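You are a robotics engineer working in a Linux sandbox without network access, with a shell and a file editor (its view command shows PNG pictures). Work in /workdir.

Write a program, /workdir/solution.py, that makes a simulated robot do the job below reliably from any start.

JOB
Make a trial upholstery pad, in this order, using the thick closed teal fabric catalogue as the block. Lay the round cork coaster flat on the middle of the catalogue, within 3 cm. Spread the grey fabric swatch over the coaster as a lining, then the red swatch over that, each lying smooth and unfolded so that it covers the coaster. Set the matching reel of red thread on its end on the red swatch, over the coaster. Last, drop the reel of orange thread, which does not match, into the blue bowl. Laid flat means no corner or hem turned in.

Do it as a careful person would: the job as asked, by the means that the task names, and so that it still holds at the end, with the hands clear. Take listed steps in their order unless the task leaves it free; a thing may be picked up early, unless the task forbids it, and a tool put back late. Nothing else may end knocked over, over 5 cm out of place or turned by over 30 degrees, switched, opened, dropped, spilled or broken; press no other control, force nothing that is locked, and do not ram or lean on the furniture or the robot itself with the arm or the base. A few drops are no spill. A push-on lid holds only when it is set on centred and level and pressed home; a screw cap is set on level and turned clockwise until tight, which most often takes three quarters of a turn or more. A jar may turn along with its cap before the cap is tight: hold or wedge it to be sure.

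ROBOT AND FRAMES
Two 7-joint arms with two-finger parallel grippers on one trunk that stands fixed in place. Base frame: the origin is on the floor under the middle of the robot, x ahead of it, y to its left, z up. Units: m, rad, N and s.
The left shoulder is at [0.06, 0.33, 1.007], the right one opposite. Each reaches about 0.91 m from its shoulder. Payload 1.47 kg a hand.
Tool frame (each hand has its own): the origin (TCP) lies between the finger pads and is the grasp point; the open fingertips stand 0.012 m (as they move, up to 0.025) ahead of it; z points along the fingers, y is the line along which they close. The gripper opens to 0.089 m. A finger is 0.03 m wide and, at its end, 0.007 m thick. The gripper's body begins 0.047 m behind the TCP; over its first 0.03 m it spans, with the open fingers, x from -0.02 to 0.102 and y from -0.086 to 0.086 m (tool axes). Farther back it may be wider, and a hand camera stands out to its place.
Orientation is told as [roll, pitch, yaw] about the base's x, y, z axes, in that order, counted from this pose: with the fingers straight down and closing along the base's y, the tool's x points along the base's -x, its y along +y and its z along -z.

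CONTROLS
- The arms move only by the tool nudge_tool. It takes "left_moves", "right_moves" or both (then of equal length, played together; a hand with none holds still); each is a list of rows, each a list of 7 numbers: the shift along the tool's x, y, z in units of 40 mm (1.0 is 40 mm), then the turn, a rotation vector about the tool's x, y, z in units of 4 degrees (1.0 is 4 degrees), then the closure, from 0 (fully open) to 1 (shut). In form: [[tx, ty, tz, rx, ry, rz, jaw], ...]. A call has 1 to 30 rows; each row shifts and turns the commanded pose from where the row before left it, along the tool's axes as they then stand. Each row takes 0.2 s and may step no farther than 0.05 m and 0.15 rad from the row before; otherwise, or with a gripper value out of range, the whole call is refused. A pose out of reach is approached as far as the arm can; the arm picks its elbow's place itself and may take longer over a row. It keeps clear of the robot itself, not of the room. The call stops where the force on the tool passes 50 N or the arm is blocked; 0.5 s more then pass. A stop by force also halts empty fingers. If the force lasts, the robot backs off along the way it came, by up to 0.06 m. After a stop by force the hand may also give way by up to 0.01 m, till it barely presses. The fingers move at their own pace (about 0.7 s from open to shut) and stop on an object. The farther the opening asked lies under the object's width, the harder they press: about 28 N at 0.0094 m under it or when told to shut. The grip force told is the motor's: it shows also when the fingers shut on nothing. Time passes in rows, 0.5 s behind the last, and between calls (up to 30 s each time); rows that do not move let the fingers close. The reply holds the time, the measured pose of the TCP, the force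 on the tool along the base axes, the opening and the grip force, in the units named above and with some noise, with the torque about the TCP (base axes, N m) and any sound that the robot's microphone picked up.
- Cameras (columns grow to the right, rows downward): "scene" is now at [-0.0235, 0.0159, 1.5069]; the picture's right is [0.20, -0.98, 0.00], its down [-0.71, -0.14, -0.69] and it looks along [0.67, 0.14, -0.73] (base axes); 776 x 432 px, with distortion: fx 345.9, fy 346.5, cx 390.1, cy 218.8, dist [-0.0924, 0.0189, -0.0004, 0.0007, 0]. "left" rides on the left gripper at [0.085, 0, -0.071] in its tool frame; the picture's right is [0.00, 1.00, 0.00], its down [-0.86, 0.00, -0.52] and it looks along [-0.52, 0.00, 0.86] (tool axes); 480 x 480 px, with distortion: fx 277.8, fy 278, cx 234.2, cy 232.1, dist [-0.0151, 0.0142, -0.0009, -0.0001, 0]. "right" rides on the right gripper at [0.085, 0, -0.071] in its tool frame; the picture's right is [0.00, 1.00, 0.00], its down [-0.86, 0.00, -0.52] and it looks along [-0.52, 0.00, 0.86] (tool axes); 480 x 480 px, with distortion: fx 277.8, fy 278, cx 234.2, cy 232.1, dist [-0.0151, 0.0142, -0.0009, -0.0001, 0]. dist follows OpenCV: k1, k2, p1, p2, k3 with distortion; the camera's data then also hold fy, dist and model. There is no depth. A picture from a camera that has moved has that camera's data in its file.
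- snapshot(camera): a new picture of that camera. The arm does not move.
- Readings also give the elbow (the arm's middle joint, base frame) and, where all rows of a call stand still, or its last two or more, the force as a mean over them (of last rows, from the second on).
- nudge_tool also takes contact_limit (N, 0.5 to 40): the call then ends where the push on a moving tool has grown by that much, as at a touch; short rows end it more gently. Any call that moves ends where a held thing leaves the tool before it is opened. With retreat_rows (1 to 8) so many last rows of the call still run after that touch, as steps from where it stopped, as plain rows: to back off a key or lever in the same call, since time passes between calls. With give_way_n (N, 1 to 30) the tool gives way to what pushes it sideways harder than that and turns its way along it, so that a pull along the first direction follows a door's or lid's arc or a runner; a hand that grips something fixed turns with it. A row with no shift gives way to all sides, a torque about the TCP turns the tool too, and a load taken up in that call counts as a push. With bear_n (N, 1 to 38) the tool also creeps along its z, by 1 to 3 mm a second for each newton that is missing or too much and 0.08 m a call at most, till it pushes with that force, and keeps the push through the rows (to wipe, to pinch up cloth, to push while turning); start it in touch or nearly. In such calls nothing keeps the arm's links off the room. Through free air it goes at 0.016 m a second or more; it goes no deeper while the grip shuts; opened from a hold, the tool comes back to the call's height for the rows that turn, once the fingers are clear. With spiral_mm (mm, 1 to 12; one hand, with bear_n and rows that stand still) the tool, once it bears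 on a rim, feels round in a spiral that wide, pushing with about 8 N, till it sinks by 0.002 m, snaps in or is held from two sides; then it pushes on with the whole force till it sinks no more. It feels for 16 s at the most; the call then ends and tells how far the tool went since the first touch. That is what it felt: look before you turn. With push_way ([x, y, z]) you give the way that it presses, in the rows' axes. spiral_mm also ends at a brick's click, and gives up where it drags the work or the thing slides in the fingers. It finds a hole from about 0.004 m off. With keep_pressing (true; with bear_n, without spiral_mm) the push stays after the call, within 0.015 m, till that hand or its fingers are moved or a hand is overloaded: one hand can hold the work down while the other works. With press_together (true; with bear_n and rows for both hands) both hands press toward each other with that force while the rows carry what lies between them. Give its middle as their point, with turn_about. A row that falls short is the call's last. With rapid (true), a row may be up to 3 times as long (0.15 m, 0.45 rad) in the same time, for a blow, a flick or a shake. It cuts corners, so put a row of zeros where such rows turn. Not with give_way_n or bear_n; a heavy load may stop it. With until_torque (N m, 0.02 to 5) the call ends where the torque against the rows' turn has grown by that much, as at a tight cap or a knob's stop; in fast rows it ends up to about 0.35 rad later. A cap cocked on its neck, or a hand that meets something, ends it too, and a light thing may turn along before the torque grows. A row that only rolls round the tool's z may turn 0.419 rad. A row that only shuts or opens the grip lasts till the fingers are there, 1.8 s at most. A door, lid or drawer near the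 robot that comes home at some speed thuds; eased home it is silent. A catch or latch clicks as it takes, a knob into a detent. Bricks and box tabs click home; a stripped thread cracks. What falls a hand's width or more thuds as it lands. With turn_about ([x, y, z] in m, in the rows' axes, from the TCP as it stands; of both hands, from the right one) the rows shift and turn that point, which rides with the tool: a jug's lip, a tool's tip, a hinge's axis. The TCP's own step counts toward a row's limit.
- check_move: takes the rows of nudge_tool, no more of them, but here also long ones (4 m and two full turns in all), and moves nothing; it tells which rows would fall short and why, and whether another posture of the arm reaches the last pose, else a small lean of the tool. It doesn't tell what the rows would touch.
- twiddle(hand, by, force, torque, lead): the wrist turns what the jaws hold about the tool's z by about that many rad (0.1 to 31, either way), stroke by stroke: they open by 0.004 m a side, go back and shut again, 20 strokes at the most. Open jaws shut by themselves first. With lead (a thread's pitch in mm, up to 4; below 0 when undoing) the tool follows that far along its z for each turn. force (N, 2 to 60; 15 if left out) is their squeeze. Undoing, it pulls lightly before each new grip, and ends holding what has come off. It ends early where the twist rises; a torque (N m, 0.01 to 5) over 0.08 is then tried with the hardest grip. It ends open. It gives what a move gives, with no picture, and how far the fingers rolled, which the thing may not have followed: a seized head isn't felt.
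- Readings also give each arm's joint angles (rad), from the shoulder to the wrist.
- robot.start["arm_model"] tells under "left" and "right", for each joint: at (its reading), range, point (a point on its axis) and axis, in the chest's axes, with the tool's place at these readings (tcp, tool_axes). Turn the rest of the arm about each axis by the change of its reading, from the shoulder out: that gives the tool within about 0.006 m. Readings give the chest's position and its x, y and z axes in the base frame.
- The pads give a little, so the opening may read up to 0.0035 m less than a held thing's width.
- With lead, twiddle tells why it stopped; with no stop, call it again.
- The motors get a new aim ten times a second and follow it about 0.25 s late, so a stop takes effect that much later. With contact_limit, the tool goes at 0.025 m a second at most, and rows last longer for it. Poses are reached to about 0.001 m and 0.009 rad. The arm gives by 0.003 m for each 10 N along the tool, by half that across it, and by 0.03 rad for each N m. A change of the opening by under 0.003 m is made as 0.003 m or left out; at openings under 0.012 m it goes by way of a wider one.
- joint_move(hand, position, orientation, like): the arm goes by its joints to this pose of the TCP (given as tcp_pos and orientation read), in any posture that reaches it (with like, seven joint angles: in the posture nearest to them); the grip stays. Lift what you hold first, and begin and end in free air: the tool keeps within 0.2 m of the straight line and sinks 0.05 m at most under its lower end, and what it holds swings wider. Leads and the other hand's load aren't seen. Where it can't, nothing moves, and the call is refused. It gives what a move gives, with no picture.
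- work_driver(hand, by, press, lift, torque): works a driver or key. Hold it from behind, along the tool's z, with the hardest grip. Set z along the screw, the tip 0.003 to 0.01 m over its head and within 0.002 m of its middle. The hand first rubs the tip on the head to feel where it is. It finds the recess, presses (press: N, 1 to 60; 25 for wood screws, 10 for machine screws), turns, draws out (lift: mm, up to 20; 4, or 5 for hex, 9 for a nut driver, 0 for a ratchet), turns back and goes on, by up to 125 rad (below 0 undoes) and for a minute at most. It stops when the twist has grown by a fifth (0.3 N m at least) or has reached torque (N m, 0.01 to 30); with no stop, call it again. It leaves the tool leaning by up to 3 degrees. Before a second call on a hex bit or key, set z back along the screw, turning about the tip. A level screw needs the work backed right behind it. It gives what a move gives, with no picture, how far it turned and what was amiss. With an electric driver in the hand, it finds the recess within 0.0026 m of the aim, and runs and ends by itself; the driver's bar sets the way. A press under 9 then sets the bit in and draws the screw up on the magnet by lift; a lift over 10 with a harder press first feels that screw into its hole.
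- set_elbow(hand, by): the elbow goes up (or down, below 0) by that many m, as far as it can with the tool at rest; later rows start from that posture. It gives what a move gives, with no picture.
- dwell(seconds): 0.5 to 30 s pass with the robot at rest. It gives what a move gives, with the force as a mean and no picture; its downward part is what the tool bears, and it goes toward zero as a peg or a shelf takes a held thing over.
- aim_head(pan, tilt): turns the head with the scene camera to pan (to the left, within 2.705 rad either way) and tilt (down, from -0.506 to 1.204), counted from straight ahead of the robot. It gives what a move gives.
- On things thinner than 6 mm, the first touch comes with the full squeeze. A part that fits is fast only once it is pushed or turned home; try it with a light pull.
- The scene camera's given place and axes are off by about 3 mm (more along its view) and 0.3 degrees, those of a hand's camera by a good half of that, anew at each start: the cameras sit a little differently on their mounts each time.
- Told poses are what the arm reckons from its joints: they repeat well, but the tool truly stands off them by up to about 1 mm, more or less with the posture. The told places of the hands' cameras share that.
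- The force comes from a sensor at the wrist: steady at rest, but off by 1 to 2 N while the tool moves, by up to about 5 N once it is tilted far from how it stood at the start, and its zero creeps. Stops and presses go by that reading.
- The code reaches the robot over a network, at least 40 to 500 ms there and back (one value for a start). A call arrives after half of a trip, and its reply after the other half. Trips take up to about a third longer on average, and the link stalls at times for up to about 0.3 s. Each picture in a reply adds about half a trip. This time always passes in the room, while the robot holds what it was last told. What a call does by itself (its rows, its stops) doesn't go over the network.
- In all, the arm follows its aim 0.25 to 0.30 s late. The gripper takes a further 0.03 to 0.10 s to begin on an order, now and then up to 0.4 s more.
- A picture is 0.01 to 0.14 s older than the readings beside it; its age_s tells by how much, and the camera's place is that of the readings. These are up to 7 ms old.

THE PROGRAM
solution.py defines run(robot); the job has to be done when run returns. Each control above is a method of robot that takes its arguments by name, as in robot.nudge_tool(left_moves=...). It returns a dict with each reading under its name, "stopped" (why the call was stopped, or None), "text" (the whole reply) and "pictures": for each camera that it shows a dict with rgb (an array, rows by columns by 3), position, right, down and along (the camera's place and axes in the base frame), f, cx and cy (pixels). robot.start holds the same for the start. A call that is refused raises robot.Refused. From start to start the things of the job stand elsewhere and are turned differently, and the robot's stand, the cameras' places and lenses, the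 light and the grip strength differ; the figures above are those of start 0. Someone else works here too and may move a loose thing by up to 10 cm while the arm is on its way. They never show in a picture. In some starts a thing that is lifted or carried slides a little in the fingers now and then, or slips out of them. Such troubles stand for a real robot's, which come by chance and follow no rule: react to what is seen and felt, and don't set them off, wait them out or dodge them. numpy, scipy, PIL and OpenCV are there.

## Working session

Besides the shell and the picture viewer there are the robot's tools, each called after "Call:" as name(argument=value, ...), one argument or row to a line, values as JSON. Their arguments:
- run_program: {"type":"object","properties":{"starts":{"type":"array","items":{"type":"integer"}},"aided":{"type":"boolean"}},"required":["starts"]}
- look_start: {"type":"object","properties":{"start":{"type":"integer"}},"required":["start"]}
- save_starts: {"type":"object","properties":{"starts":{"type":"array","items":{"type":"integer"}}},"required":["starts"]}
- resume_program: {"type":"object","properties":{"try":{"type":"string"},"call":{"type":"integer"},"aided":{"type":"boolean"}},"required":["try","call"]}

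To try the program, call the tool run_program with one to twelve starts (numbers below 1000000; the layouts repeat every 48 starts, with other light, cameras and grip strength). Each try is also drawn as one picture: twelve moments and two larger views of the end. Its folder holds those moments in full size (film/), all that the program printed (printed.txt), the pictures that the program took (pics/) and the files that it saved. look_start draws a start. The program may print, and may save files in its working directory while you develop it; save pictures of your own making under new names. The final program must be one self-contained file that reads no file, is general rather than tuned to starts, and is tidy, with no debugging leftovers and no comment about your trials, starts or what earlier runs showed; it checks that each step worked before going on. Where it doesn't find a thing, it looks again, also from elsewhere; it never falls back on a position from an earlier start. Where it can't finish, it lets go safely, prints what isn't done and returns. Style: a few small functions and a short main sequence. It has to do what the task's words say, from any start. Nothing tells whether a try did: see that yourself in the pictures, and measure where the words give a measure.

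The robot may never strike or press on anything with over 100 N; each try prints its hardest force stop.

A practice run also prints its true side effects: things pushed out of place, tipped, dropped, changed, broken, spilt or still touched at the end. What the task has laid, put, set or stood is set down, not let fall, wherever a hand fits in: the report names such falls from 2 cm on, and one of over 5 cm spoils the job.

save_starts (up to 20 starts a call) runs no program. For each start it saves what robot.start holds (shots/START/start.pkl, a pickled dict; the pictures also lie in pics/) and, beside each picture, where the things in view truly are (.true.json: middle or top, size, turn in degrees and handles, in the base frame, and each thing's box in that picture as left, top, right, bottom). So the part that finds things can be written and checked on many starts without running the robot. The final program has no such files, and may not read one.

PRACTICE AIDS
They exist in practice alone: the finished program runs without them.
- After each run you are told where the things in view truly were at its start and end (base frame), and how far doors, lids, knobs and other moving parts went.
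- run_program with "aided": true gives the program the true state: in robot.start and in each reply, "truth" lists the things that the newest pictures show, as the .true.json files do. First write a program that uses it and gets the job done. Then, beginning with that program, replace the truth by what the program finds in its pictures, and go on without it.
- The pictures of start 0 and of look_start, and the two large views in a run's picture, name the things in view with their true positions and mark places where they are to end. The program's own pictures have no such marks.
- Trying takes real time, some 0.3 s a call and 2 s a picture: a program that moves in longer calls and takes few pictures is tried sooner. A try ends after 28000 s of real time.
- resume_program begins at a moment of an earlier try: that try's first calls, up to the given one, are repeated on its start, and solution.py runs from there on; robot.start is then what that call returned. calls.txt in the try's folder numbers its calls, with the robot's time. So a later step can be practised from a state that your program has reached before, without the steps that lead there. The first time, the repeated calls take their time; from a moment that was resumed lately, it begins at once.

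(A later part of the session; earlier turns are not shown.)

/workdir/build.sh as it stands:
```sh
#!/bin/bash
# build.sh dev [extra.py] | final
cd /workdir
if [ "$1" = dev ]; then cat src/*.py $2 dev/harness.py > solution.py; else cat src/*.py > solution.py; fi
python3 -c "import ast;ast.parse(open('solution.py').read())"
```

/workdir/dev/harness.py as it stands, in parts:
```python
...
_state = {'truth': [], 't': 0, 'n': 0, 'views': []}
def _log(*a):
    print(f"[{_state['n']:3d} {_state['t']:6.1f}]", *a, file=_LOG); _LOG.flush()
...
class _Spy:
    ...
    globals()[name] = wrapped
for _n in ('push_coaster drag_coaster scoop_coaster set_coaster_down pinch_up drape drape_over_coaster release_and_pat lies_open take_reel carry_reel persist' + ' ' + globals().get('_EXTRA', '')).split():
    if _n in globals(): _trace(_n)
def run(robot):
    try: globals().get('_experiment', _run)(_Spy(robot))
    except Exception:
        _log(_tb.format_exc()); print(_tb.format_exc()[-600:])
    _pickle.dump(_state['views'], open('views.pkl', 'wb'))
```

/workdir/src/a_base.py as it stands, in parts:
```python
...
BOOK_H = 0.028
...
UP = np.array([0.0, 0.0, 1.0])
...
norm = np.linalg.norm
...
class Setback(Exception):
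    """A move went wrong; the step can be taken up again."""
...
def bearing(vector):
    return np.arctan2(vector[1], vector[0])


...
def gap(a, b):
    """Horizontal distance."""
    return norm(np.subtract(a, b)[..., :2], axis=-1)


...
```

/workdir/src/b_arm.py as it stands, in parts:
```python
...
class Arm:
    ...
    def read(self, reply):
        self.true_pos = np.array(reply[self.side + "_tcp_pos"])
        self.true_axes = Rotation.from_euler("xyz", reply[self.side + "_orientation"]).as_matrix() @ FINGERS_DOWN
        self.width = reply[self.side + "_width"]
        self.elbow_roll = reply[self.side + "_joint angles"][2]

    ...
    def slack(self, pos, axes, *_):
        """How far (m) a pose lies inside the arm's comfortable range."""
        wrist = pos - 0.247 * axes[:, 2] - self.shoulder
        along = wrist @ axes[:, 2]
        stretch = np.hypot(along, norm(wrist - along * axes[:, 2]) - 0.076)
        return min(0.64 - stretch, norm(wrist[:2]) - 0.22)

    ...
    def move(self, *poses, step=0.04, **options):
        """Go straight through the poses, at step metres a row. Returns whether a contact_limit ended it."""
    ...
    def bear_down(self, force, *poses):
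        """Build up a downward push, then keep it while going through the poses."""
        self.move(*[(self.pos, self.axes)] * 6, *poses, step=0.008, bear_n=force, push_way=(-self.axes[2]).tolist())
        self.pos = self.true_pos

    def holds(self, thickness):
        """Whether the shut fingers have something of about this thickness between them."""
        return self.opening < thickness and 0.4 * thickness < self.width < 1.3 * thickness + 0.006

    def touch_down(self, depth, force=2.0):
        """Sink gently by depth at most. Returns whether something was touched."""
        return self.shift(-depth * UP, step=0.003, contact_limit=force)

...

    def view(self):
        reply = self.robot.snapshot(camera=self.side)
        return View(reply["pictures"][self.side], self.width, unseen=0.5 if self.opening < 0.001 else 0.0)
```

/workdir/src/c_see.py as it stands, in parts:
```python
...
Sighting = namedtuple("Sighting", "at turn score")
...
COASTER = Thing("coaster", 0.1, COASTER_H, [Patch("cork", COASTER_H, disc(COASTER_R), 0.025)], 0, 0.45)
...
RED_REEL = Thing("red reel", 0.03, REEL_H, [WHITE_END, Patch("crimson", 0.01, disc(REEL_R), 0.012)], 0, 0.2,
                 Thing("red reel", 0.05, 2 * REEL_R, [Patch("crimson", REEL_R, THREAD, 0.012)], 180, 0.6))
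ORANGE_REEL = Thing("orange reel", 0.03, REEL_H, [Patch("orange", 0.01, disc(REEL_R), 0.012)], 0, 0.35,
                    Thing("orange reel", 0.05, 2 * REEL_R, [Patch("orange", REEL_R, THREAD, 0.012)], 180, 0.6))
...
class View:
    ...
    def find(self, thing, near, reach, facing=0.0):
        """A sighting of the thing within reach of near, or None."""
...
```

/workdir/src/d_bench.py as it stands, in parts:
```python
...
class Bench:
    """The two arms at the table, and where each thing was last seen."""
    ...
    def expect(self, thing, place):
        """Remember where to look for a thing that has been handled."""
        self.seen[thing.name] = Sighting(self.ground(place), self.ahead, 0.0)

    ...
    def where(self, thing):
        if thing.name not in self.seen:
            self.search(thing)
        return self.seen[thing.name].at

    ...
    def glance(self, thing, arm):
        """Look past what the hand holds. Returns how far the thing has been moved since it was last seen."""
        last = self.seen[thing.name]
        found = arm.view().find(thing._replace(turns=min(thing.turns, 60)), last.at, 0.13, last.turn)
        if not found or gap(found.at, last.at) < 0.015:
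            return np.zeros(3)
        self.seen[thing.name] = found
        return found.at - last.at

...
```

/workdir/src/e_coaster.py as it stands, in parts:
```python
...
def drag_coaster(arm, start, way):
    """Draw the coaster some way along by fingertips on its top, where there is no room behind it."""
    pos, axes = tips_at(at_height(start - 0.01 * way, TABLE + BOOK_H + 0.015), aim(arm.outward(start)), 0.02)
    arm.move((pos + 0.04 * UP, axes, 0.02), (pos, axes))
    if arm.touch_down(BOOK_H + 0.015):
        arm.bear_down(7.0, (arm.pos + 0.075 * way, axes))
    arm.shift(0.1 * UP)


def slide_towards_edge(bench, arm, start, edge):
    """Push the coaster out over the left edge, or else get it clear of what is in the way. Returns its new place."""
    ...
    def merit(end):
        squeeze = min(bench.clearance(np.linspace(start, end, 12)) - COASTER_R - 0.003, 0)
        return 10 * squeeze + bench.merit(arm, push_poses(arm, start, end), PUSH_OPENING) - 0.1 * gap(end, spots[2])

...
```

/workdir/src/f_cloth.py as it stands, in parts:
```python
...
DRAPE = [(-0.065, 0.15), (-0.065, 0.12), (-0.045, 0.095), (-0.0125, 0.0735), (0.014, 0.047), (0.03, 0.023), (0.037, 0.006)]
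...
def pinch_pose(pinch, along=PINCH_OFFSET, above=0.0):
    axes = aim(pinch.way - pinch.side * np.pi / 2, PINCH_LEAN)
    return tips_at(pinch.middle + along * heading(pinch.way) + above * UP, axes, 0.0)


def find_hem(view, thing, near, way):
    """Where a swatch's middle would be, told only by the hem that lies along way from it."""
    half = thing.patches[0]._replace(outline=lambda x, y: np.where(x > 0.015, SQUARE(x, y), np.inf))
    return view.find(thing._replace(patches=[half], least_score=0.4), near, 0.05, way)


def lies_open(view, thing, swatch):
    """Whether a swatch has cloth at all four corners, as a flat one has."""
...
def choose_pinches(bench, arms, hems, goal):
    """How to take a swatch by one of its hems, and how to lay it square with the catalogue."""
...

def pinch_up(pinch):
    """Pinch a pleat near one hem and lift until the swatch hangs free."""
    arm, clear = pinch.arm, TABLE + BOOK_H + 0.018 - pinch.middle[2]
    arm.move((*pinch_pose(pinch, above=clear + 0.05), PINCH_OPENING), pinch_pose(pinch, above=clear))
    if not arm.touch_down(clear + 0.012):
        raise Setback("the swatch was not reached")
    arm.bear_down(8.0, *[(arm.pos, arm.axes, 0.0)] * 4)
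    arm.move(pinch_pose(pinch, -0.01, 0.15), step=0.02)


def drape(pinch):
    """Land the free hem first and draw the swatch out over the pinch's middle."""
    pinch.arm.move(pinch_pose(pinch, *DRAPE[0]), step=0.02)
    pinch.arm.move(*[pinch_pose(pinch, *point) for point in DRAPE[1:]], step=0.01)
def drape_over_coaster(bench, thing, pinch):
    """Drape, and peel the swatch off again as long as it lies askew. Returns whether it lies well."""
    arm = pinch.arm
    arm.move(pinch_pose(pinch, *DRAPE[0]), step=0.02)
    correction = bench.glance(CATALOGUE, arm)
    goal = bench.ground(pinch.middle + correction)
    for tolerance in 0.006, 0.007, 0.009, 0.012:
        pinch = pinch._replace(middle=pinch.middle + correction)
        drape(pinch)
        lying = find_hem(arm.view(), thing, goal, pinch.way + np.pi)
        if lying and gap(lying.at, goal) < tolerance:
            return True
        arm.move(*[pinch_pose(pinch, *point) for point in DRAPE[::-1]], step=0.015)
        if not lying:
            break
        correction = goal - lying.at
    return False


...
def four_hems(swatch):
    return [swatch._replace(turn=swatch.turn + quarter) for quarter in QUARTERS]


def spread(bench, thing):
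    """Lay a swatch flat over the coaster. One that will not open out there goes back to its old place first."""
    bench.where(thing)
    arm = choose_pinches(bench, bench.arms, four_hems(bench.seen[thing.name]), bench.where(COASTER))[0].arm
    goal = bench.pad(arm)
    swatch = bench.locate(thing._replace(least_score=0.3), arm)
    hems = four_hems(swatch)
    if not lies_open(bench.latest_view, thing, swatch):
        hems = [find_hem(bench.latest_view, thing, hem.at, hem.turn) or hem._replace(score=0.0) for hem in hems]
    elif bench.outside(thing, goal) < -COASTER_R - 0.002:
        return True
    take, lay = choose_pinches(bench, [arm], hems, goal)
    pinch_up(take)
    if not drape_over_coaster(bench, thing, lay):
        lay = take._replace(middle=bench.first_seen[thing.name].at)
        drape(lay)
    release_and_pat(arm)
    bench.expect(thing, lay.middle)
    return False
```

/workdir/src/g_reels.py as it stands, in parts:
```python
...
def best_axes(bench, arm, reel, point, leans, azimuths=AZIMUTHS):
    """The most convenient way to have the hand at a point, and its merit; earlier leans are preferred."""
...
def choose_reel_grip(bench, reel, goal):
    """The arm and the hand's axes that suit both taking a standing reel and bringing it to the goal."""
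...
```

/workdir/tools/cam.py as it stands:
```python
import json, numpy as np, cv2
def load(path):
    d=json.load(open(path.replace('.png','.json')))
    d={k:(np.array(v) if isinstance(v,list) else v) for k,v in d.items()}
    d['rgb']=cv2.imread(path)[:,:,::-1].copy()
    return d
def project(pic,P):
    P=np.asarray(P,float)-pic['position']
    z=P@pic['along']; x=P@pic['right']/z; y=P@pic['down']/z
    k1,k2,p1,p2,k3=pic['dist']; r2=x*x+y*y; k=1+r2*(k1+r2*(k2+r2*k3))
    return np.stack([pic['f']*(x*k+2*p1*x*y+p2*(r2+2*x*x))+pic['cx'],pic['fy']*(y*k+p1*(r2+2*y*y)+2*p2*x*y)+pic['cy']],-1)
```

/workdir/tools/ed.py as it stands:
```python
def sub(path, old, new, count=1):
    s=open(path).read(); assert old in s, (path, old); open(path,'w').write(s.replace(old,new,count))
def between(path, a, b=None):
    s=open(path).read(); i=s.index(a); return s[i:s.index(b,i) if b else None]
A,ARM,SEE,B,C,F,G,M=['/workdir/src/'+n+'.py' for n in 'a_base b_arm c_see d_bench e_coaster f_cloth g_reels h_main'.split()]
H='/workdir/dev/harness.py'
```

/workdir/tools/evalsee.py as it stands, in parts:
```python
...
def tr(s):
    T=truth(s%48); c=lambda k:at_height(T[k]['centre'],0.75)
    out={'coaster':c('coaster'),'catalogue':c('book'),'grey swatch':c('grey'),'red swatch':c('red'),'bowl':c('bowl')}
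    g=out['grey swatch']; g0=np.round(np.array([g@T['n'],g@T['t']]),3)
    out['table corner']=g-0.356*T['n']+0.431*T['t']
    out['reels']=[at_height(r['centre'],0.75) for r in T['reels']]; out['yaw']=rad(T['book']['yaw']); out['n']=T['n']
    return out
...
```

```bash
cd /workdir && python3 - <<'E'
import sys; sys.path.insert(0,'tools')
from ed import *
sub(C,'if arm.touch_down(BOOK_H + 0.015):','if arm.touch_down(BOOK_H + 0.012):')
sub(ARM,'def view(self):','def view(self, unseen=0.0):')
sub(ARM,'unseen=0.5 if self.opening < 0.001 else 0.0)','unseen)')
sub(B,'found = arm.view().find(thing._replace(turns','found = arm.view(unseen=0.5).find(thing._replace(turns')
sub(B,'"""Look past what the hand holds. Returns','"""Look past the fingers from close by. Returns')
sub(F,'find_hem(arm.view(), thing','find_hem(arm.view(unseen=0.5), thing')
sub(F,'''def pinch_up(pinch):
    """Pinch a pleat near one hem and lift until the swatch hangs free."""
    arm, clear''','''def reach_for_hem(pinch):
    arm, clear''')
sub(F,'''        raise Setback("the swatch was not reached")
    arm.bear_down(8.0, *[(arm.pos, arm.axes, 0.0)] * 4)
    arm.move(pinch_pose(pinch, -0.01, 0.15), step=0.02)
''','''        raise Setback("the swatch was not reached")


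def pinch_up(pinch):
    """Pinch a pleat and lift until the swatch hangs free."""
    pinch.arm.bear_down(8.0, *[(pinch.arm.pos, pinch.arm.axes, 0.0)] * 4)
    pinch.arm.move(pinch_pose(pinch, -0.01, 0.15), step=0.02)
''')
sub(F,'''    hems = four_hems(swatch)
    if not lies_open(bench.latest_view, thing, swatch):
''','''    hems, flat = four_hems(swatch), lies_open(bench.latest_view, thing, swatch)
    if not flat:
''')
sub(F,'''    pinch_up(take)
''','''    reach_for_hem(take)
    if flat and bench.glance(thing, arm).any():
        raise Setback(f"the {thing.name} has been moved")
    pinch_up(take)
''')
sub(H,"'push_coaster ","'reach_for_hem push_coaster ")
E
cat > tools/plancheck.py <<'E'
import sys,time; sys.argv=['x','none']; exec(open('tools/evalsee.py').read())
import glob; exec(''.join(open(f).read() for f in sorted(glob.glob('src/*.py'))))
class R:
    start={'head pan, tilt':[0.2,0.8],'left_tcp_pos':[0.4,0.2,1.1],'right_tcp_pos':[0.4,-0.2,1.1],'left_orientation':[0,0,0],'right_orientation':[0,0,0],'left_width':0.0888,'right_width':0.0888,'left_joint angles':[0]*7,'right_joint angles':[0]*7}
def az(axes): return round(np.degrees(bearing(axes[:,2]-axes[:,0]*axes[2,2]))), round(np.degrees(np.arcsin(axes[2,0])))
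did=[]
push_coaster=lambda *a: did.append('push'); drag_coaster=lambda *a: did.append('DRAG')
for s in range(48):
    T=tr(s); b=Bench(R); a=bearing(T['n']); b.ahead=a; t0=time.time()
    for k in ('catalogue','coaster','grey swatch','red swatch','bowl'): b.seen[k]=Sighting(T[k],T['yaw'] if k=='catalogue' else a,1)
    b.seen['red reel']=Sighting(T['reels'][0],0,1); b.seen['orange reel']=Sighting(T['reels'][1],0,1)
    edge=Sighting(T['table corner'],a,1); end=slide_towards_edge(b,b.left,T['coaster'],edge)
    line=f"{s} {did[-1]}"
    b.expect(COASTER,T['catalogue']); goal=b.where(COASTER)+0.006*UP
    for k in ('grey swatch','red swatch'):
        t,l=choose_pinches(b,b.arms,four_hems(b.seen[k]),goal)
        line+=f" |{t.arm.side[0]}{t.side:+d} {t.arm.slack(*pinch_pose(t,-0.01,0.15)):.2f} {l.arm.slack(*pinch_pose(l,*DRAPE[0])):.2f}"
    for k,(reel,g) in enumerate(((RED_REEL,goal),(ORANGE_REEL,T['bowl']+0.085*UP))):
        arm,t=choose_reel_grip(b,reel,g); l,m=best_axes(b,arm,reel,g+0.036*UP,[np.arcsin(t[2,0])])
        line+=f" |{arm.side[0]} {az(t)}{az(l)[0]} {b.merit(arm,[(T['reels'][k]+0.036*UP,t)],0.048,[reel]):.2f} {m:.2f}"
    print(line, f'{time.time()-t0:.1f}')
E
python3 tools/plancheck.py
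```

```text
0 push |l+1 0.05 0.16 |r+1 0.06 0.16 |l (-45, 40)-15 -0.00 -0.00 |r (0, 40)0 -0.00 -0.02 0.5
1 push |l+1 0.10 0.21 |r-1 0.09 0.17 |r (0, 40)45 -0.00 -0.00 |r (15, 40)0 -0.00 -0.02 0.6
2 push |l+1 0.02 0.11 |r-1 -0.02 0.08 |r (0, 40)30 -0.00 -0.00 |r (15, 40)-15 -0.00 -0.02 0.5
3 push |l+1 0.07 0.19 |r-1 0.03 0.20 |l (-60, 40)-30 -0.00 -0.00 |r (0, 40)0 -0.00 -0.02 0.5
4 push |l+1 0.08 0.21 |r-1 0.11 0.11 |r (0, 40)45 -0.00 -0.00 |r (-45, 40)-15 -0.00 -0.02 0.5
5 push |l+1 -0.01 0.18 |r-1 0.02 0.22 |r (0, 40)15 -0.00 -0.00 |r (0, 40)-15 -0.00 -0.02 0.5
6 push |l+1 0.05 0.14 |r-1 0.05 0.09 |r (0, 40)45 -0.00 -0.00 |r (15, 40)-15 -0.00 -0.02 0.6
7 push |l+1 0.01 0.09 |r-1 0.00 0.21 |r (-30, 40)15 -0.00 -0.00 |r (0, 40)-15 -0.00 -0.02 0.6
8 push |l+1 0.01 0.20 |r-1 0.00 0.09 |r (0, 40)45 -0.00 -0.00 |r (15, 40)0 -0.00 -0.02 0.7
9 push |l+1 0.10 0.22 |r-1 0.09 0.18 |l (-45, 40)-45 -0.00 -0.00 |l (-45, 40)-60 -0.00 -0.02 0.5
10 push |l+1 0.01 0.17 |r-1 0.00 0.10 |r (0, 40)45 -0.00 -0.00 |r (0, 40)-15 -0.00 -0.02 0.5
11 push |l+1 -0.01 0.10 |r-1 0.02 0.19 |r (-45, 40)30 -0.00 -0.00 |r (-90, 40)0 -0.01 -0.02 0.5
12 push |l+1 -0.01 0.10 |r-1 0.02 0.17 |r (0, 40)30 -0.00 -0.00 |r (0, 40)-30 -0.00 -0.02 0.6
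13 push |l+1 0.12 0.18 |l+1 0.05 0.18 |r (15, 40)45 -0.00 -0.00 |r (30, 40)-15 -0.00 -0.02 0.9
14 push |l+1 0.12 0.14 |r-1 0.07 0.23 |r (30, 40)45 -0.00 -0.00 |r (-15, 40)-15 -0.00 -0.02 0.5
15 push |l+1 0.22 0.17 |l+1 0.19 0.17 |l (60, 40)15 -0.01 -0.00 |l (0, 40)-15 -0.00 -0.02 0.5
16 push |l+1 0.03 0.23 |r-1 0.07 0.19 |l (-45, 40)-45 -0.00 -0.00 |r (0, 40)-15 -0.00 -0.02 0.5
17 push |l-1 0.08 0.16 |l+1 0.01 0.17 |l (-45, 40)0 -0.00 -0.00 |r (45, 40)0 -0.00 -0.02 0.6
18 push |l+1 0.03 0.17 |r-1 0.07 0.23 |r (-90, 40)15 -0.01 -0.00 |r (-45, 40)0 -0.00 -0.02 0.5
19 push |l+1 -0.01 0.09 |r-1 0.02 0.22 |r (0, 40)15 -0.00 -0.00 |r (-30, 40)-30 -0.00 -0.02 0.5
20 push |l+1 0.05 0.23 |r-1 0.05 0.10 |r (0, 40)45 -0.00 -0.00 |r (0, 40)-15 -0.00 -0.02 0.5
21 push |l+1 0.05 0.22 |r-1 0.05 0.19 |r (0, 40)30 -0.00 -0.00 |r (-45, 40)0 -0.00 -0.02 0.5
22 push |l+1 0.12 0.16 |l-1 0.06 0.10 |r (15, 40)45 -0.00 -0.00 |r (30, 40)-15 -0.00 -0.02 0.5
23 push |l+1 0.05 0.21 |r+1 0.06 0.17 |r (-15, 40)45 -0.00 -0.00 |r (15, 40)0 -0.00 -0.02 0.5
24 push |r-1 0.04 0.21 |r-1 0.11 0.21 |r (0, 40)30 -0.00 -0.00 |r (-45, 40)-30 -0.00 -0.02 0.5
25 push |l+1 0.12 0.22 |r-1 0.07 0.16 |l (-60, 40)-30 -0.00 -0.00 |l (-45, 40)-60 -0.00 -0.02 0.5
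26 push |l+1 0.05 0.23 |r-1 0.05 0.11 |r (15, 40)45 -0.00 -0.00 |r (0, 40)-15 -0.00 -0.02 0.6
27 push |l+1 0.05 0.19 |r-1 0.05 0.21 |r (0, 40)45 -0.00 -0.00 |r (-30, 40)-15 -0.00 -0.02 0.5
28 push |l+1 0.03 0.17 |r+1 0.07 0.11 |r (0, 40)45 -0.00 -0.00 |r (0, 40)0 -0.00 -0.02 0.6
29 push |l+1 0.03 0.20 |r-1 0.07 0.22 |r (0, 40)30 -0.00 -0.00 |r (15, 40)-30 -0.00 -0.02 0.6
30 push |l+1 0.12 0.16 |l+1 0.05 0.16 |r (0, 40)30 -0.00 -0.00 |r (45, 40)0 -0.00 -0.02 0.6
31 DRAG |l+1 0.05 0.23 |r-1 0.05 0.15 |r (0, 40)45 -0.00 -0.00 |r (30, 40)-15 -0.00 -0.02 0.5
32 push |l+1 0.05 0.18 |r-1 0.05 0.15 |l (-45, 40)-30 -0.00 -0.00 |r (0, 40)-15 -0.00 -0.02 0.8
33 push |l+1 0.05 0.19 |r-1 0.05 0.20 |l (-75, 40)-30 -0.00 -0.00 |r (15, 40)-15 -0.00 -0.02 0.5
34 push |l+1 0.03 0.19 |r-1 0.07 0.22 |r (0, 40)30 -0.00 -0.00 |r (0, 40)-15 -0.00 -0.02 0.6
35 push |l+1 0.05 0.09 |r-1 0.05 0.15 |r (0, 40)30 -0.00 -0.00 |r (-75, 40)0 -0.01 -0.02 0.7
36 push |l+1 0.12 0.18 |r-1 0.07 0.13 |l (-45, 40)-15 -0.00 -0.00 |r (15, 40)0 -0.00 -0.02 0.7
37 push |l+1 0.05 0.23 |r-1 0.05 0.21 |r (0, 40)45 -0.00 -0.00 |r (15, 40)-15 -0.00 -0.02 1.0
38 push |l+1 0.05 0.08 |r-1 0.05 0.16 |r (15, 40)15 -0.00 -0.00 |r (0, 40)-15 -0.00 -0.02 1.1
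39 push |l+1 0.05 0.18 |r+1 0.06 0.23 |r (15, 40)45 -0.00 -0.00 |r (0, 40)0 -0.00 -0.02 0.8
40 push |l+1 0.02 0.17 |r-1 -0.02 0.14 |r (0, 40)45 -0.00 -0.00 |r (15, 40)-15 -0.00 -0.02 1.0
41 push |r-1 0.04 0.22 |r-1 0.11 0.22 |r (-45, 40)30 -0.00 -0.00 |r (0, 40)-15 -0.00 -0.02 0.7
42 push |l+1 0.01 0.10 |r-1 0.00 0.16 |r (15, 40)15 -0.00 -0.00 |r (0, 40)-15 -0.00 -0.02 0.7
43 push |l+1 0.10 0.22 |r-1 0.09 0.20 |l (-45, 40)-45 -0.00 -0.00 |r (-30, 40)-15 -0.00 -0.02 0.6
44 push |l+1 0.02 0.23 |r-1 -0.02 0.16 |r (15, 40)45 -0.00 -0.00 |r (0, 40)-15 -0.00 -0.02 0.5
45 push |l+1 0.08 0.21 |r-1 0.11 0.16 |r (0, 40)30 -0.00 -0.00 |r (45, 40)-45 -0.00 -0.02 0.6
46 push |l+1 0.03 0.21 |r-1 0.07 0.23 |r (0, 40)30 -0.00 -0.00 |r (-15, 40)-15 -0.00 -0.02 0.5
47 push |l+1 0.10 0.22 |r-1 0.09 0.12 |r (15, 40)45 -0.00 -0.00 |r (-90, 40)0 -0.01 -0.02 0.5
```

```bash
cd /workdir && python3 - <<'E'
import sys; sys.path.insert(0,'tools')
from ed import *
sub(H,"    _pickle.dump(","""    try: _verdict(_Spy(robot))
    except Exception: _log(_tb.format_exc())
    _pickle.dump(""")
sub(H,"def run(robot):","""def _verdict(robot):
    robot.aim_head(pan=robot.start['head pan, tilt'][0], tilt=0.85); robot.snapshot(camera='scene')
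    T = _state['truth']; P = lambda t: np.array(t.get('centre', t.get('top')))
    last = lambda name: [t for v in _state['views'] for t in v[3] if t['name'] == name][-1]
    book, co, bowl = P(last('fabric catalogue')), P(last('coaster')), P(last('slop bowl'))
    out = f'coaster {gap(book, co) * 1000:.0f}'; ok = gap(book, co) < 0.025
    sw = sorted((t for t in T if t['name'] == 'fabric swatch' and gap(P(t), co) < 0.07), key=lambda t: P(t)[2]); ok &= len(sw) == 2
    for t in sw:
        c = np.array(t['own_corners'])[:, :2]; e = np.roll(c, -1, 0) - c; d = co[:2] - c
        m = (abs(e[:, 0] * d[:, 1] - e[:, 1] * d[:, 0]) / norm(e, axis=1)).min() - 0.05
        out += f" | margin {m * 1000:.0f} open {t['lies_open']} top {t['top_z']}"; ok &= m > 0 and t['lies_open'] > 0.97
    sp = [t for t in T if t['name'] == 'thread spool'] + [t for v in _state['views'][-2:-1] for t in v[3] if t['name'] == 'thread spool']
    r = min(sp, key=lambda t: gap(P(t), co)); o = min(sp, key=lambda t: gap(P(t), bowl))
    out += f" | reel {gap(P(r), co) * 1000:.0f} tilt {r['tilt']} | bowl {gap(P(o), bowl) * 1000:.0f}"; ok &= gap(P(r), co) < 0.025 and r['tilt'] < 5 and gap(P(o), bowl) < 0.05
    text = open('log.txt').read()
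    _log('VERDICT', 'GOOD' if ok else 'BAD', out, '| setbacks', text.count('RAISED'), 'slips', text.count('): the held thing left the tool; the commanded pose is now the measured one\\')'), 'drapes', text.count('>> drape '), 'pinches', text.count('>> pinch_up'))
def run(robot):""")
E
./build.sh dev; cat > tools/verdict.sh <<'E'
#!/bin/bash
for p in "$@"; do for d in /workdir/runs/$p*; do echo "$(basename $d) $(grep VERDICT $d/log.txt)"; grep 'RAISED\|injected\|REFUSED\|Traceback\|drape_over_coaster False\|lies_open False\|drag_' $d/log.txt | cut -c1-130 | sed 's/^/      /'; done; done
E
chmod +x tools/verdict.sh
```

```text
(no output)
```

Call:
run_program(
  starts=[31,1,4,6,8,9],
  aided=true,
)

```text
start 31: the program ran to its end; ended at 652 s after 287 calls; force stops 0; side effects: none; picture: runs/023_start31/film.png
truly, at the start (base frame, m): coaster middle [0.611, 0.249, 0.753], turned -14.0 degrees; fabric catalogue middle [0.58, 0.041, 0.764], turned -74.0 degrees; fabric swatch middle [0.796, 0.089, 0.751], its own corners [[0.729, 0.153, 0.751], [0.733, 0.024, 0.751], [0.862, 0.026, 0.751], [0.858, 0.155, 0.751]], 100% lying open; coaster top [0.611, 0.249, 0.756], turned -14.0 degrees; fabric swatch middle [0.796, -0.071, 0.751], its own corners [[0.734, -0.003, 0.752], [0.728, -0.132, 0.751], [0.857, -0.139, 0.751], [0.863, -0.01, 0.751]], 100% lying open; thread spool middle [0.483, -0.275, 0.771], turned -178.0 degrees; thread spool middle [0.591, -0.292, 0.771], turned -53.0 degrees; slop bowl middle [0.527, -0.473, 0.793], turned 140.0 degrees; fabric catalogue cover middle [0.583, 0.042, 0.776], turned to -0.0 degrees (shut 0.0, open 178.0)
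truly, at the end (base frame, m): fabric catalogue middle [0.58, 0.041, 0.764], turned -74.0 degrees; fabric swatch middle [0.577, 0.034, 0.783], its own corners [[0.626, 0.111, 0.779], [0.501, 0.082, 0.779], [0.528, -0.043, 0.779], [0.653, -0.012, 0.779]], 100% lying open; coaster top [0.578, 0.042, 0.784], turned 21.0 degrees; fabric swatch middle [0.576, 0.051, 0.787], its own corners [[0.525, -0.022, 0.789], [0.646, -0.002, 0.781], [0.63, 0.123, 0.779], [0.503, 0.102, 0.78]], 98% lying open; thread spool middle [0.514, -0.098, 0.764], turned -125.0 degrees; thread spool middle [0.591, -0.292, 0.771], turned -53.0 degrees; slop bowl middle [0.527, -0.473, 0.793], turned 140.0 degrees
truly, parts that move: fabric catalogue cover turns from 0 (shut) to 178 (open) degrees: -0 at the start, -0 to -0 on the way, -0 at the end; sewing drawer slides from 0 (shut) to 320 (open) mm: 0 at the start, 0 to 0 on the way, 0 at the end; sticky lint roll turns from 0 (shut) to 360 (open) degrees: -0 at the start, -0 to -0 on the way, -0 at the end; dial turns from 0 (shut) to 355 (open) degrees: 0 at the start, 0 to 0 on the way, 0 at the end
Stopped: the red reel does not come to its place. Not done: stand the red reel on the pad; drop the orange reel into the bowl.

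start 1: the program ran to its end; ended at 306 s after 148 calls; force stops 0; side effects: none; picture: runs/023_start1/film.png
truly, at the start (base frame, m): coaster middle [0.464, 0.333, 0.753], turned 51.0 degrees; fabric catalogue middle [0.509, 0.04, 0.764], turned 4.0 degrees; fabric swatch middle [0.746, 0.089, 0.751], its own corners [[0.679, 0.153, 0.751], [0.683, 0.024, 0.751], [0.812, 0.026, 0.751], [0.808, 0.155, 0.751]], 100% lying open; coaster top [0.464, 0.333, 0.756], turned 51.0 degrees; fabric swatch middle [0.746, -0.071, 0.751], its own corners [[0.684, -0.003, 0.752], [0.678, -0.132, 0.751], [0.807, -0.139, 0.751], [0.813, -0.01, 0.751]], 100% lying open; thread spool middle [0.623, -0.195, 0.771], turned -170.0 degrees; thread spool middle [0.48, -0.146, 0.771], turned 84.0 degrees; slop bowl middle [0.451, -0.433, 0.793], turned -170.0 degrees; fabric catalogue cover middle [0.509, 0.044, 0.776], turned to -0.0 degrees (shut 0.0, open 178.0); spare sofa leg middle [0.75, -0.26, 0.879], turned -86.0 degrees; spare corner block middle [0.75, -0.26, 0.769], turned -86.0 degrees
truly, at the end (base frame, m): fabric catalogue middle [0.509, 0.04, 0.764], turned 4.0 degrees; fabric swatch middle [0.515, 0.032, 0.783], its own corners [[0.452, 0.097, 0.779], [0.453, -0.032, 0.779], [0.581, -0.031, 0.779], [0.574, 0.098, 0.779]], 100% lying open; coaster top [0.512, 0.041, 0.784], turned 65.0 degrees; fabric swatch middle [0.516, 0.044, 0.785], its own corners [[0.444, 0.1, 0.779], [0.462, -0.028, 0.781], [0.586, -0.013, 0.78], [0.571, 0.115, 0.779]], 100% lying open; thread spool middle [0.509, 0.041, 0.808], turned -141.0 degrees; thread spool middle [0.45, -0.434, 0.777], turned 63.0 degrees; slop bowl middle [0.451, -0.433, 0.793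], turned -170.0 degrees
truly, parts that move: fabric catalogue cover turns from 0 (shut) to 178 (open) degrees: -0 at the start, -0 to -0 on the way, -0 at the end; sewing drawer slides from 0 (shut) to 320 (open) mm: 0 at the start, 0 to 0 on the way, 0 at the end; sticky lint roll turns from 0 (shut) to 360 (open) degrees: -0 at the start, -0 to -0 on the way, -0 at the end; dial turns from 0 (shut) to 355 (open) degrees: 0 at the start, 0 to 0 on the way, 0 at the end; linen drawer slides from 0 (shut) to 320 (open) mm: 0 at the start, 0 to 0 on the way, 0 at the end

start 4: the program ran to its end; ended at 299 s after 150 calls; force stops 0; side effects: none; picture: runs/023_start4/film.png
truly, at the start (base frame, m): coaster middle [0.559, 0.408, 0.753], turned -94.0 degrees; fabric catalogue middle [0.505, 0.144, 0.764], turned -76.0 degrees; fabric swatch middle [0.746, 0.039, 0.751], its own corners [[0.679, 0.103, 0.751], [0.683, -0.026, 0.751], [0.812, -0.024, 0.751], [0.808, 0.105, 0.751]], 100% lying open; coaster top [0.559, 0.408, 0.756], turned -94.0 degrees; fabric swatch middle [0.746, -0.121, 0.751], its own corners [[0.684, -0.053, 0.752], [0.678, -0.182, 0.751], [0.807, -0.189, 0.751], [0.813, -0.06, 0.751]], 100% lying open; thread spool middle [0.541, -0.255, 0.771], turned 114.0 degrees; thread spool middle [0.426, -0.358, 0.771], turned 81.0 degrees; slop bowl middle [0.469, -0.495, 0.793], turned 80.0 degrees; fabric catalogue cover middle [0.508, 0.144, 0.776], turned to -0.0 degrees (shut 0.0, open 178.0)
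truly, at the end (base frame, m): fabric catalogue middle [0.505, 0.144, 0.764], turned -76.0 degrees; fabric swatch middle [0.504, 0.139, 0.783], its own corners [[0.423, 0.181, 0.779], [0.464, 0.058, 0.779], [0.584, 0.096, 0.779], [0.545, 0.219, 0.779]], 100% lying open; coaster top [0.506, 0.143, 0.784], turned -64.0 degrees; fabric swatch middle [0.504, 0.148, 0.785], its own corners [[0.418, 0.183, 0.781], [0.472, 0.065, 0.781], [0.585, 0.111, 0.78], [0.538, 0.231, 0.779]], 100% lying open; thread spool middle [0.506, 0.141, 0.808], turned 173.0 degrees; thread spool middle [0.468, -0.494, 0.777], turned 126.0 degrees; slop bowl middle [0.469, -0.495, 0.793], turned 80.0 degrees
truly, parts that move: fabric catalogue cover turns from 0 (shut) to 178 (open) degrees: -0 at the start, -0 to -0 on the way, -0 at the end; sewing drawer slides from 0 (shut) to 320 (open) mm: 0 at the start, 0 to 0 on the way, 0 at the end; sticky lint roll turns from 0 (shut) to 360 (open) degrees: -0 at the start, -0 to -0 on the way, -0 at the end; dial turns from 0 (shut) to 355 (open) degrees: 0 at the start, 0 to 0 on the way, 0 at the end; linen drawer slides from 0 (shut) to 320 (open) mm: 0 at the start, 0 to 0 on the way, 0 at the end

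start 6: the program ran to its end; ended at 360 s after 176 calls; force stops 0; side effects: none; picture: runs/023_start6/film.png
truly, at the start (base frame, m): coaster middle [0.623, 0.451, 0.753], turned -83.0 degrees; fabric catalogue middle [0.554, 0.243, 0.764], turned 77.0 degrees; fabric swatch middle [0.796, 0.089, 0.751], its own corners [[0.729, 0.153, 0.751], [0.733, 0.024, 0.751], [0.862, 0.026, 0.751], [0.858, 0.155, 0.751]], 100% lying open; coaster top [0.623, 0.451, 0.756], turned -83.0 degrees; fabric swatch middle [0.796, -0.071, 0.751], its own corners [[0.734, -0.002, 0.752], [0.728, -0.132, 0.751], [0.857, -0.139, 0.751], [0.863, -0.009, 0.751]], 100% lying open; thread spool middle [0.704, -0.253, 0.771], turned -29.0 degrees; thread spool middle [0.464, -0.158, 0.771], turned -93.0 degrees; slop bowl middle [0.592, -0.487, 0.793], turned 132.0 degrees
truly, at the end (base frame, m): fabric catalogue middle [0.554, 0.243, 0.764], turned 77.0 degrees; fabric swatch middle [0.556, 0.229, 0.783], its own corners [[0.517, 0.312, 0.779], [0.475, 0.189, 0.779], [0.597, 0.148, 0.779], [0.634, 0.272, 0.779]], 100% lying open; coaster top [0.556, 0.239, 0.784], turned -65.0 degrees; fabric swatch middle [0.557, 0.245, 0.785], its own corners [[0.49, 0.182, 0.781], [0.619, 0.18, 0.78], [0.625, 0.303, 0.779], [0.496, 0.311, 0.779]], 100% lying open; thread spool middle [0.557, 0.241, 0.808], turned 16.0 degrees; thread spool middle [0.595, -0.488, 0.777], turned -110.0 degrees; slop bowl middle [0.592, -0.487, 0.793], turned 132.0 degrees
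truly, parts that move: fabric catalogue cover turns from 0 (shut) to 178 (open) degrees: -0 at the start, -0 to -0 on the way, -0 at the end; sewing drawer slides from 0 (shut) to 320 (open) mm: 0 at the start, 0 to 0 on the way, 0 at the end; sticky lint roll turns from 0 (shut) to 360 (open) degrees: -0 at the start, -0 to -0 on the way, -0 at the end; dial turns from 0 (shut) to 355 (open) degrees: 0 at the start, 0 to 0 on the way, 0 at the end; linen drawer slides from 0 (shut) to 320 (open) mm: 0 at the start, 0 to 0 on the way, 0 at the end

start 8: the program ran to its end; ended at 320 s after 160 calls; force stops 0; side effects: none; picture: runs/023_start8/film.png
truly, at the start (base frame, m): coaster middle [0.705, 0.432, 0.753], turned -30.0 degrees; fabric catalogue middle [0.637, 0.142, 0.764], turned -95.0 degrees; fabric swatch middle [0.846, 0.089, 0.751], its own corners [[0.779, 0.153, 0.751], [0.783, 0.024, 0.751], [0.912, 0.026, 0.751], [0.908, 0.155, 0.751]], 100% lying open; coaster top [0.705, 0.432, 0.756], turned -30.0 degrees; fabric swatch middle [0.846, -0.071, 0.751], its own corners [[0.784, -0.003, 0.752], [0.778, -0.132, 0.751], [0.907, -0.139, 0.751], [0.913, -0.01, 0.751]], 100% lying open; thread spool middle [0.535, -0.229, 0.771], turned -139.0 degrees; thread spool middle [0.582, -0.13, 0.771], turned 29.0 degrees; slop bowl middle [0.665, -0.297, 0.793], turned -169.0 degrees; fabric catalogue cover middle [0.64, 0.142, 0.776], turned to -0.0 degrees (shut 0.0, open 178.0)
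truly, at the end (base frame, m): fabric catalogue middle [0.637, 0.142, 0.764], turned -95.0 degrees; fabric swatch middle [0.642, 0.138, 0.783], its own corners [[0.563, 0.181, 0.779], [0.6, 0.058, 0.779], [0.723, 0.098, 0.779], [0.677, 0.219, 0.779]], 100% lying open; coaster top [0.637, 0.142, 0.784], turned -9.0 degrees; fabric swatch middle [0.637, 0.147, 0.786], its own corners [[0.583, 0.072, 0.779], [0.71, 0.095, 0.781], [0.691, 0.218, 0.779], [0.565, 0.199, 0.779]], 100% lying open; thread spool middle [0.638, 0.144, 0.808], turned -92.0 degrees; thread spool middle [0.667, -0.298, 0.777], turned 26.0 degrees; slop bowl middle [0.665, -0.297, 0.793], turned -169.0 degrees
truly, parts that move: fabric catalogue cover turns from 0 (shut) to 178 (open) degrees: -0 at the start, -0 to -0 on the way, -0 at the end; sewing drawer slides from 0 (shut) to 320 (open) mm: 0 at the start, 0 to 0 on the way, 0 at the end; sticky lint roll turns from 0 (shut) to 360 (open) degrees: -0 at the start, -0 to -0 on the way, -0 at the end; dial turns from 0 (shut) to 355 (open) degrees: 0 at the start, 0 to 0 on the way, 0 at the end

start 9: the program ran to its end; ended at 270 s after 148 calls; force stops 0; side effects: none; picture: runs/023_start9/film.png
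truly, at the start (base frame, m): coaster middle [0.472, 0.295, 0.753], turned 172.0 degrees; fabric catalogue middle [0.483, 0.025, 0.764], turned 79.0 degrees; fabric swatch middle [0.746, 0.089, 0.751], its own corners [[0.679, 0.153, 0.751], [0.683, 0.024, 0.751], [0.812, 0.026, 0.751], [0.808, 0.155, 0.751]], 100% lying open; coaster top [0.472, 0.295, 0.756], turned 172.0 degrees; fabric swatch middle [0.746, -0.071, 0.751], its own corners [[0.684, -0.002, 0.752], [0.678, -0.132, 0.751], [0.807, -0.139, 0.751], [0.813, -0.009, 0.751]], 100% lying open; thread spool middle [0.638, -0.241, 0.771], turned -55.0 degrees; thread spool middle [0.542, -0.157, 0.771], turned 52.0 degrees; slop bowl middle [0.463, -0.338, 0.793], turned -171.0 degrees; fabric catalogue cover middle [0.48, 0.025, 0.776], turned to -0.0 degrees (shut 0.0, open 178.0)
truly, at the end (base frame, m): fabric catalogue middle [0.483, 0.025, 0.764], turned 79.0 degrees; fabric swatch middle [0.489, 0.02, 0.783], its own corners [[0.408, 0.06, 0.779], [0.45, -0.062, 0.779], [0.571, -0.018, 0.775], [0.524, 0.102, 0.779]], 100% lying open; coaster top [0.486, 0.024, 0.784], turned -172.0 degrees; fabric swatch middle [0.483, 0.018, 0.785], its own corners [[0.429, 0.09, 0.779], [0.412, -0.038, 0.779], [0.541, -0.052, 0.779], [0.55, 0.077, 0.779]], 100% lying open; thread spool middle [0.487, 0.024, 0.808], turned -55.0 degrees; thread spool middle [0.464, -0.337, 0.777], turned 60.0 degrees; slop bowl middle [0.463, -0.338, 0.793], turned -171.0 degrees
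truly, parts that move: fabric catalogue cover turns from 0 (shut) to 178 (open) degrees: -0 at the start, -0 to -0 on the way, -0 at the end; sewing drawer slides from 0 (shut) to 320 (open) mm: 0 at the start, 0 to 0 on the way, 0 at the end; sticky lint roll turns from 0 (shut) to 360 (open) degrees: -0 at the start, -0 to -0 on the way, -0 at the end; dial turns from 0 (shut) to 355 (open) degrees: 0 at the start, 0 to 0 on the way, 0 at the end
```

```bash
cd /workdir && tools/verdict.sh 023
```

```text
023_start1 [148  305.5] VERDICT GOOD coaster 3 | margin 6 open 1.0 top 0.789 | margin 9 open 1.0 top 0.791 | reel 3 tilt 0 | bowl 1 | setbacks 0 slips 0 drapes 4 pinches 2
023_start31 [287  651.5] VERDICT BAD coaster 2 | margin 6 open 1.0 top 0.788 | margin 5 open 0.98 top 0.796 | reel 154 tilt 90 | bowl 192 | setbacks 13 slips 2 drapes 7 pinches 4
      [ 13   26.7] >> drag_coaster 
      [ 61  134.8] << RAISED pinch_up Setback('stopped in row 3 (left hand): the held thing left the tool; the commanded pose is now the
      [162  369.3] << RAISED carry_reel Setback('stopped in row 18 (left hand): the held thing left the tool; the commanded pose is now 
      [182  409.4] << RAISED take_reel Setback('the reel was missed')
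      [193  434.2] << RAISED take_reel Setback('the reel was missed')
      [204  459.7] << RAISED take_reel Setback('the reel was missed')
      [215  486.0] << RAISED take_reel Setback('the reel was missed')
      [226  510.8] << RAISED take_reel Setback('the reel was missed')
      [237  536.8] << RAISED take_reel Setback('the reel was missed')
      [248  561.8] << RAISED take_reel Setback('the reel was missed')
      [259  587.4] << RAISED take_reel Setback('the reel was missed')
      [270  613.4] << RAISED take_reel Setback('the reel was missed')
      [281  637.4] << RAISED take_reel Setback('the reel was missed')
      [283  641.6] << RAISED persist Trouble('the red reel does not come to its place')
023_start4 [150  298.9] VERDICT GOOD coaster 1 | margin 10 open 1.0 top 0.787 | margin 9 open 1.0 top 0.792 | reel 2 tilt 0 | bowl 1 | setbacks 0 slips 0 drapes 3 pinches 2
023_start6 [176  359.9] VERDICT GOOD coaster 4 | margin 6 open 1.0 top 0.789 | margin 8 open 1.0 top 0.791 | reel 2 tilt 0 | bowl 3 | setbacks 1 slips 0 drapes 4 pinches 2
      [119  240.1] << RAISED take_reel Setback('the reel was missed')
023_start8 [160  319.5] VERDICT GOOD coaster 0 | margin 10 open 1.0 top 0.789 | margin 9 open 1.0 top 0.791 | reel 2 tilt 1 | bowl 2 | setbacks 0 slips 0 drapes 4 pinches 2
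023_start9 [148  269.6] VERDICT GOOD coaster 3 | margin 10 open 1.0 top 0.789 | margin 10 open 1.0 top 0.793 | reel 1 tilt 0 | bowl 1 | setbacks 0 slips 0 drapes 4 pinches 2
```

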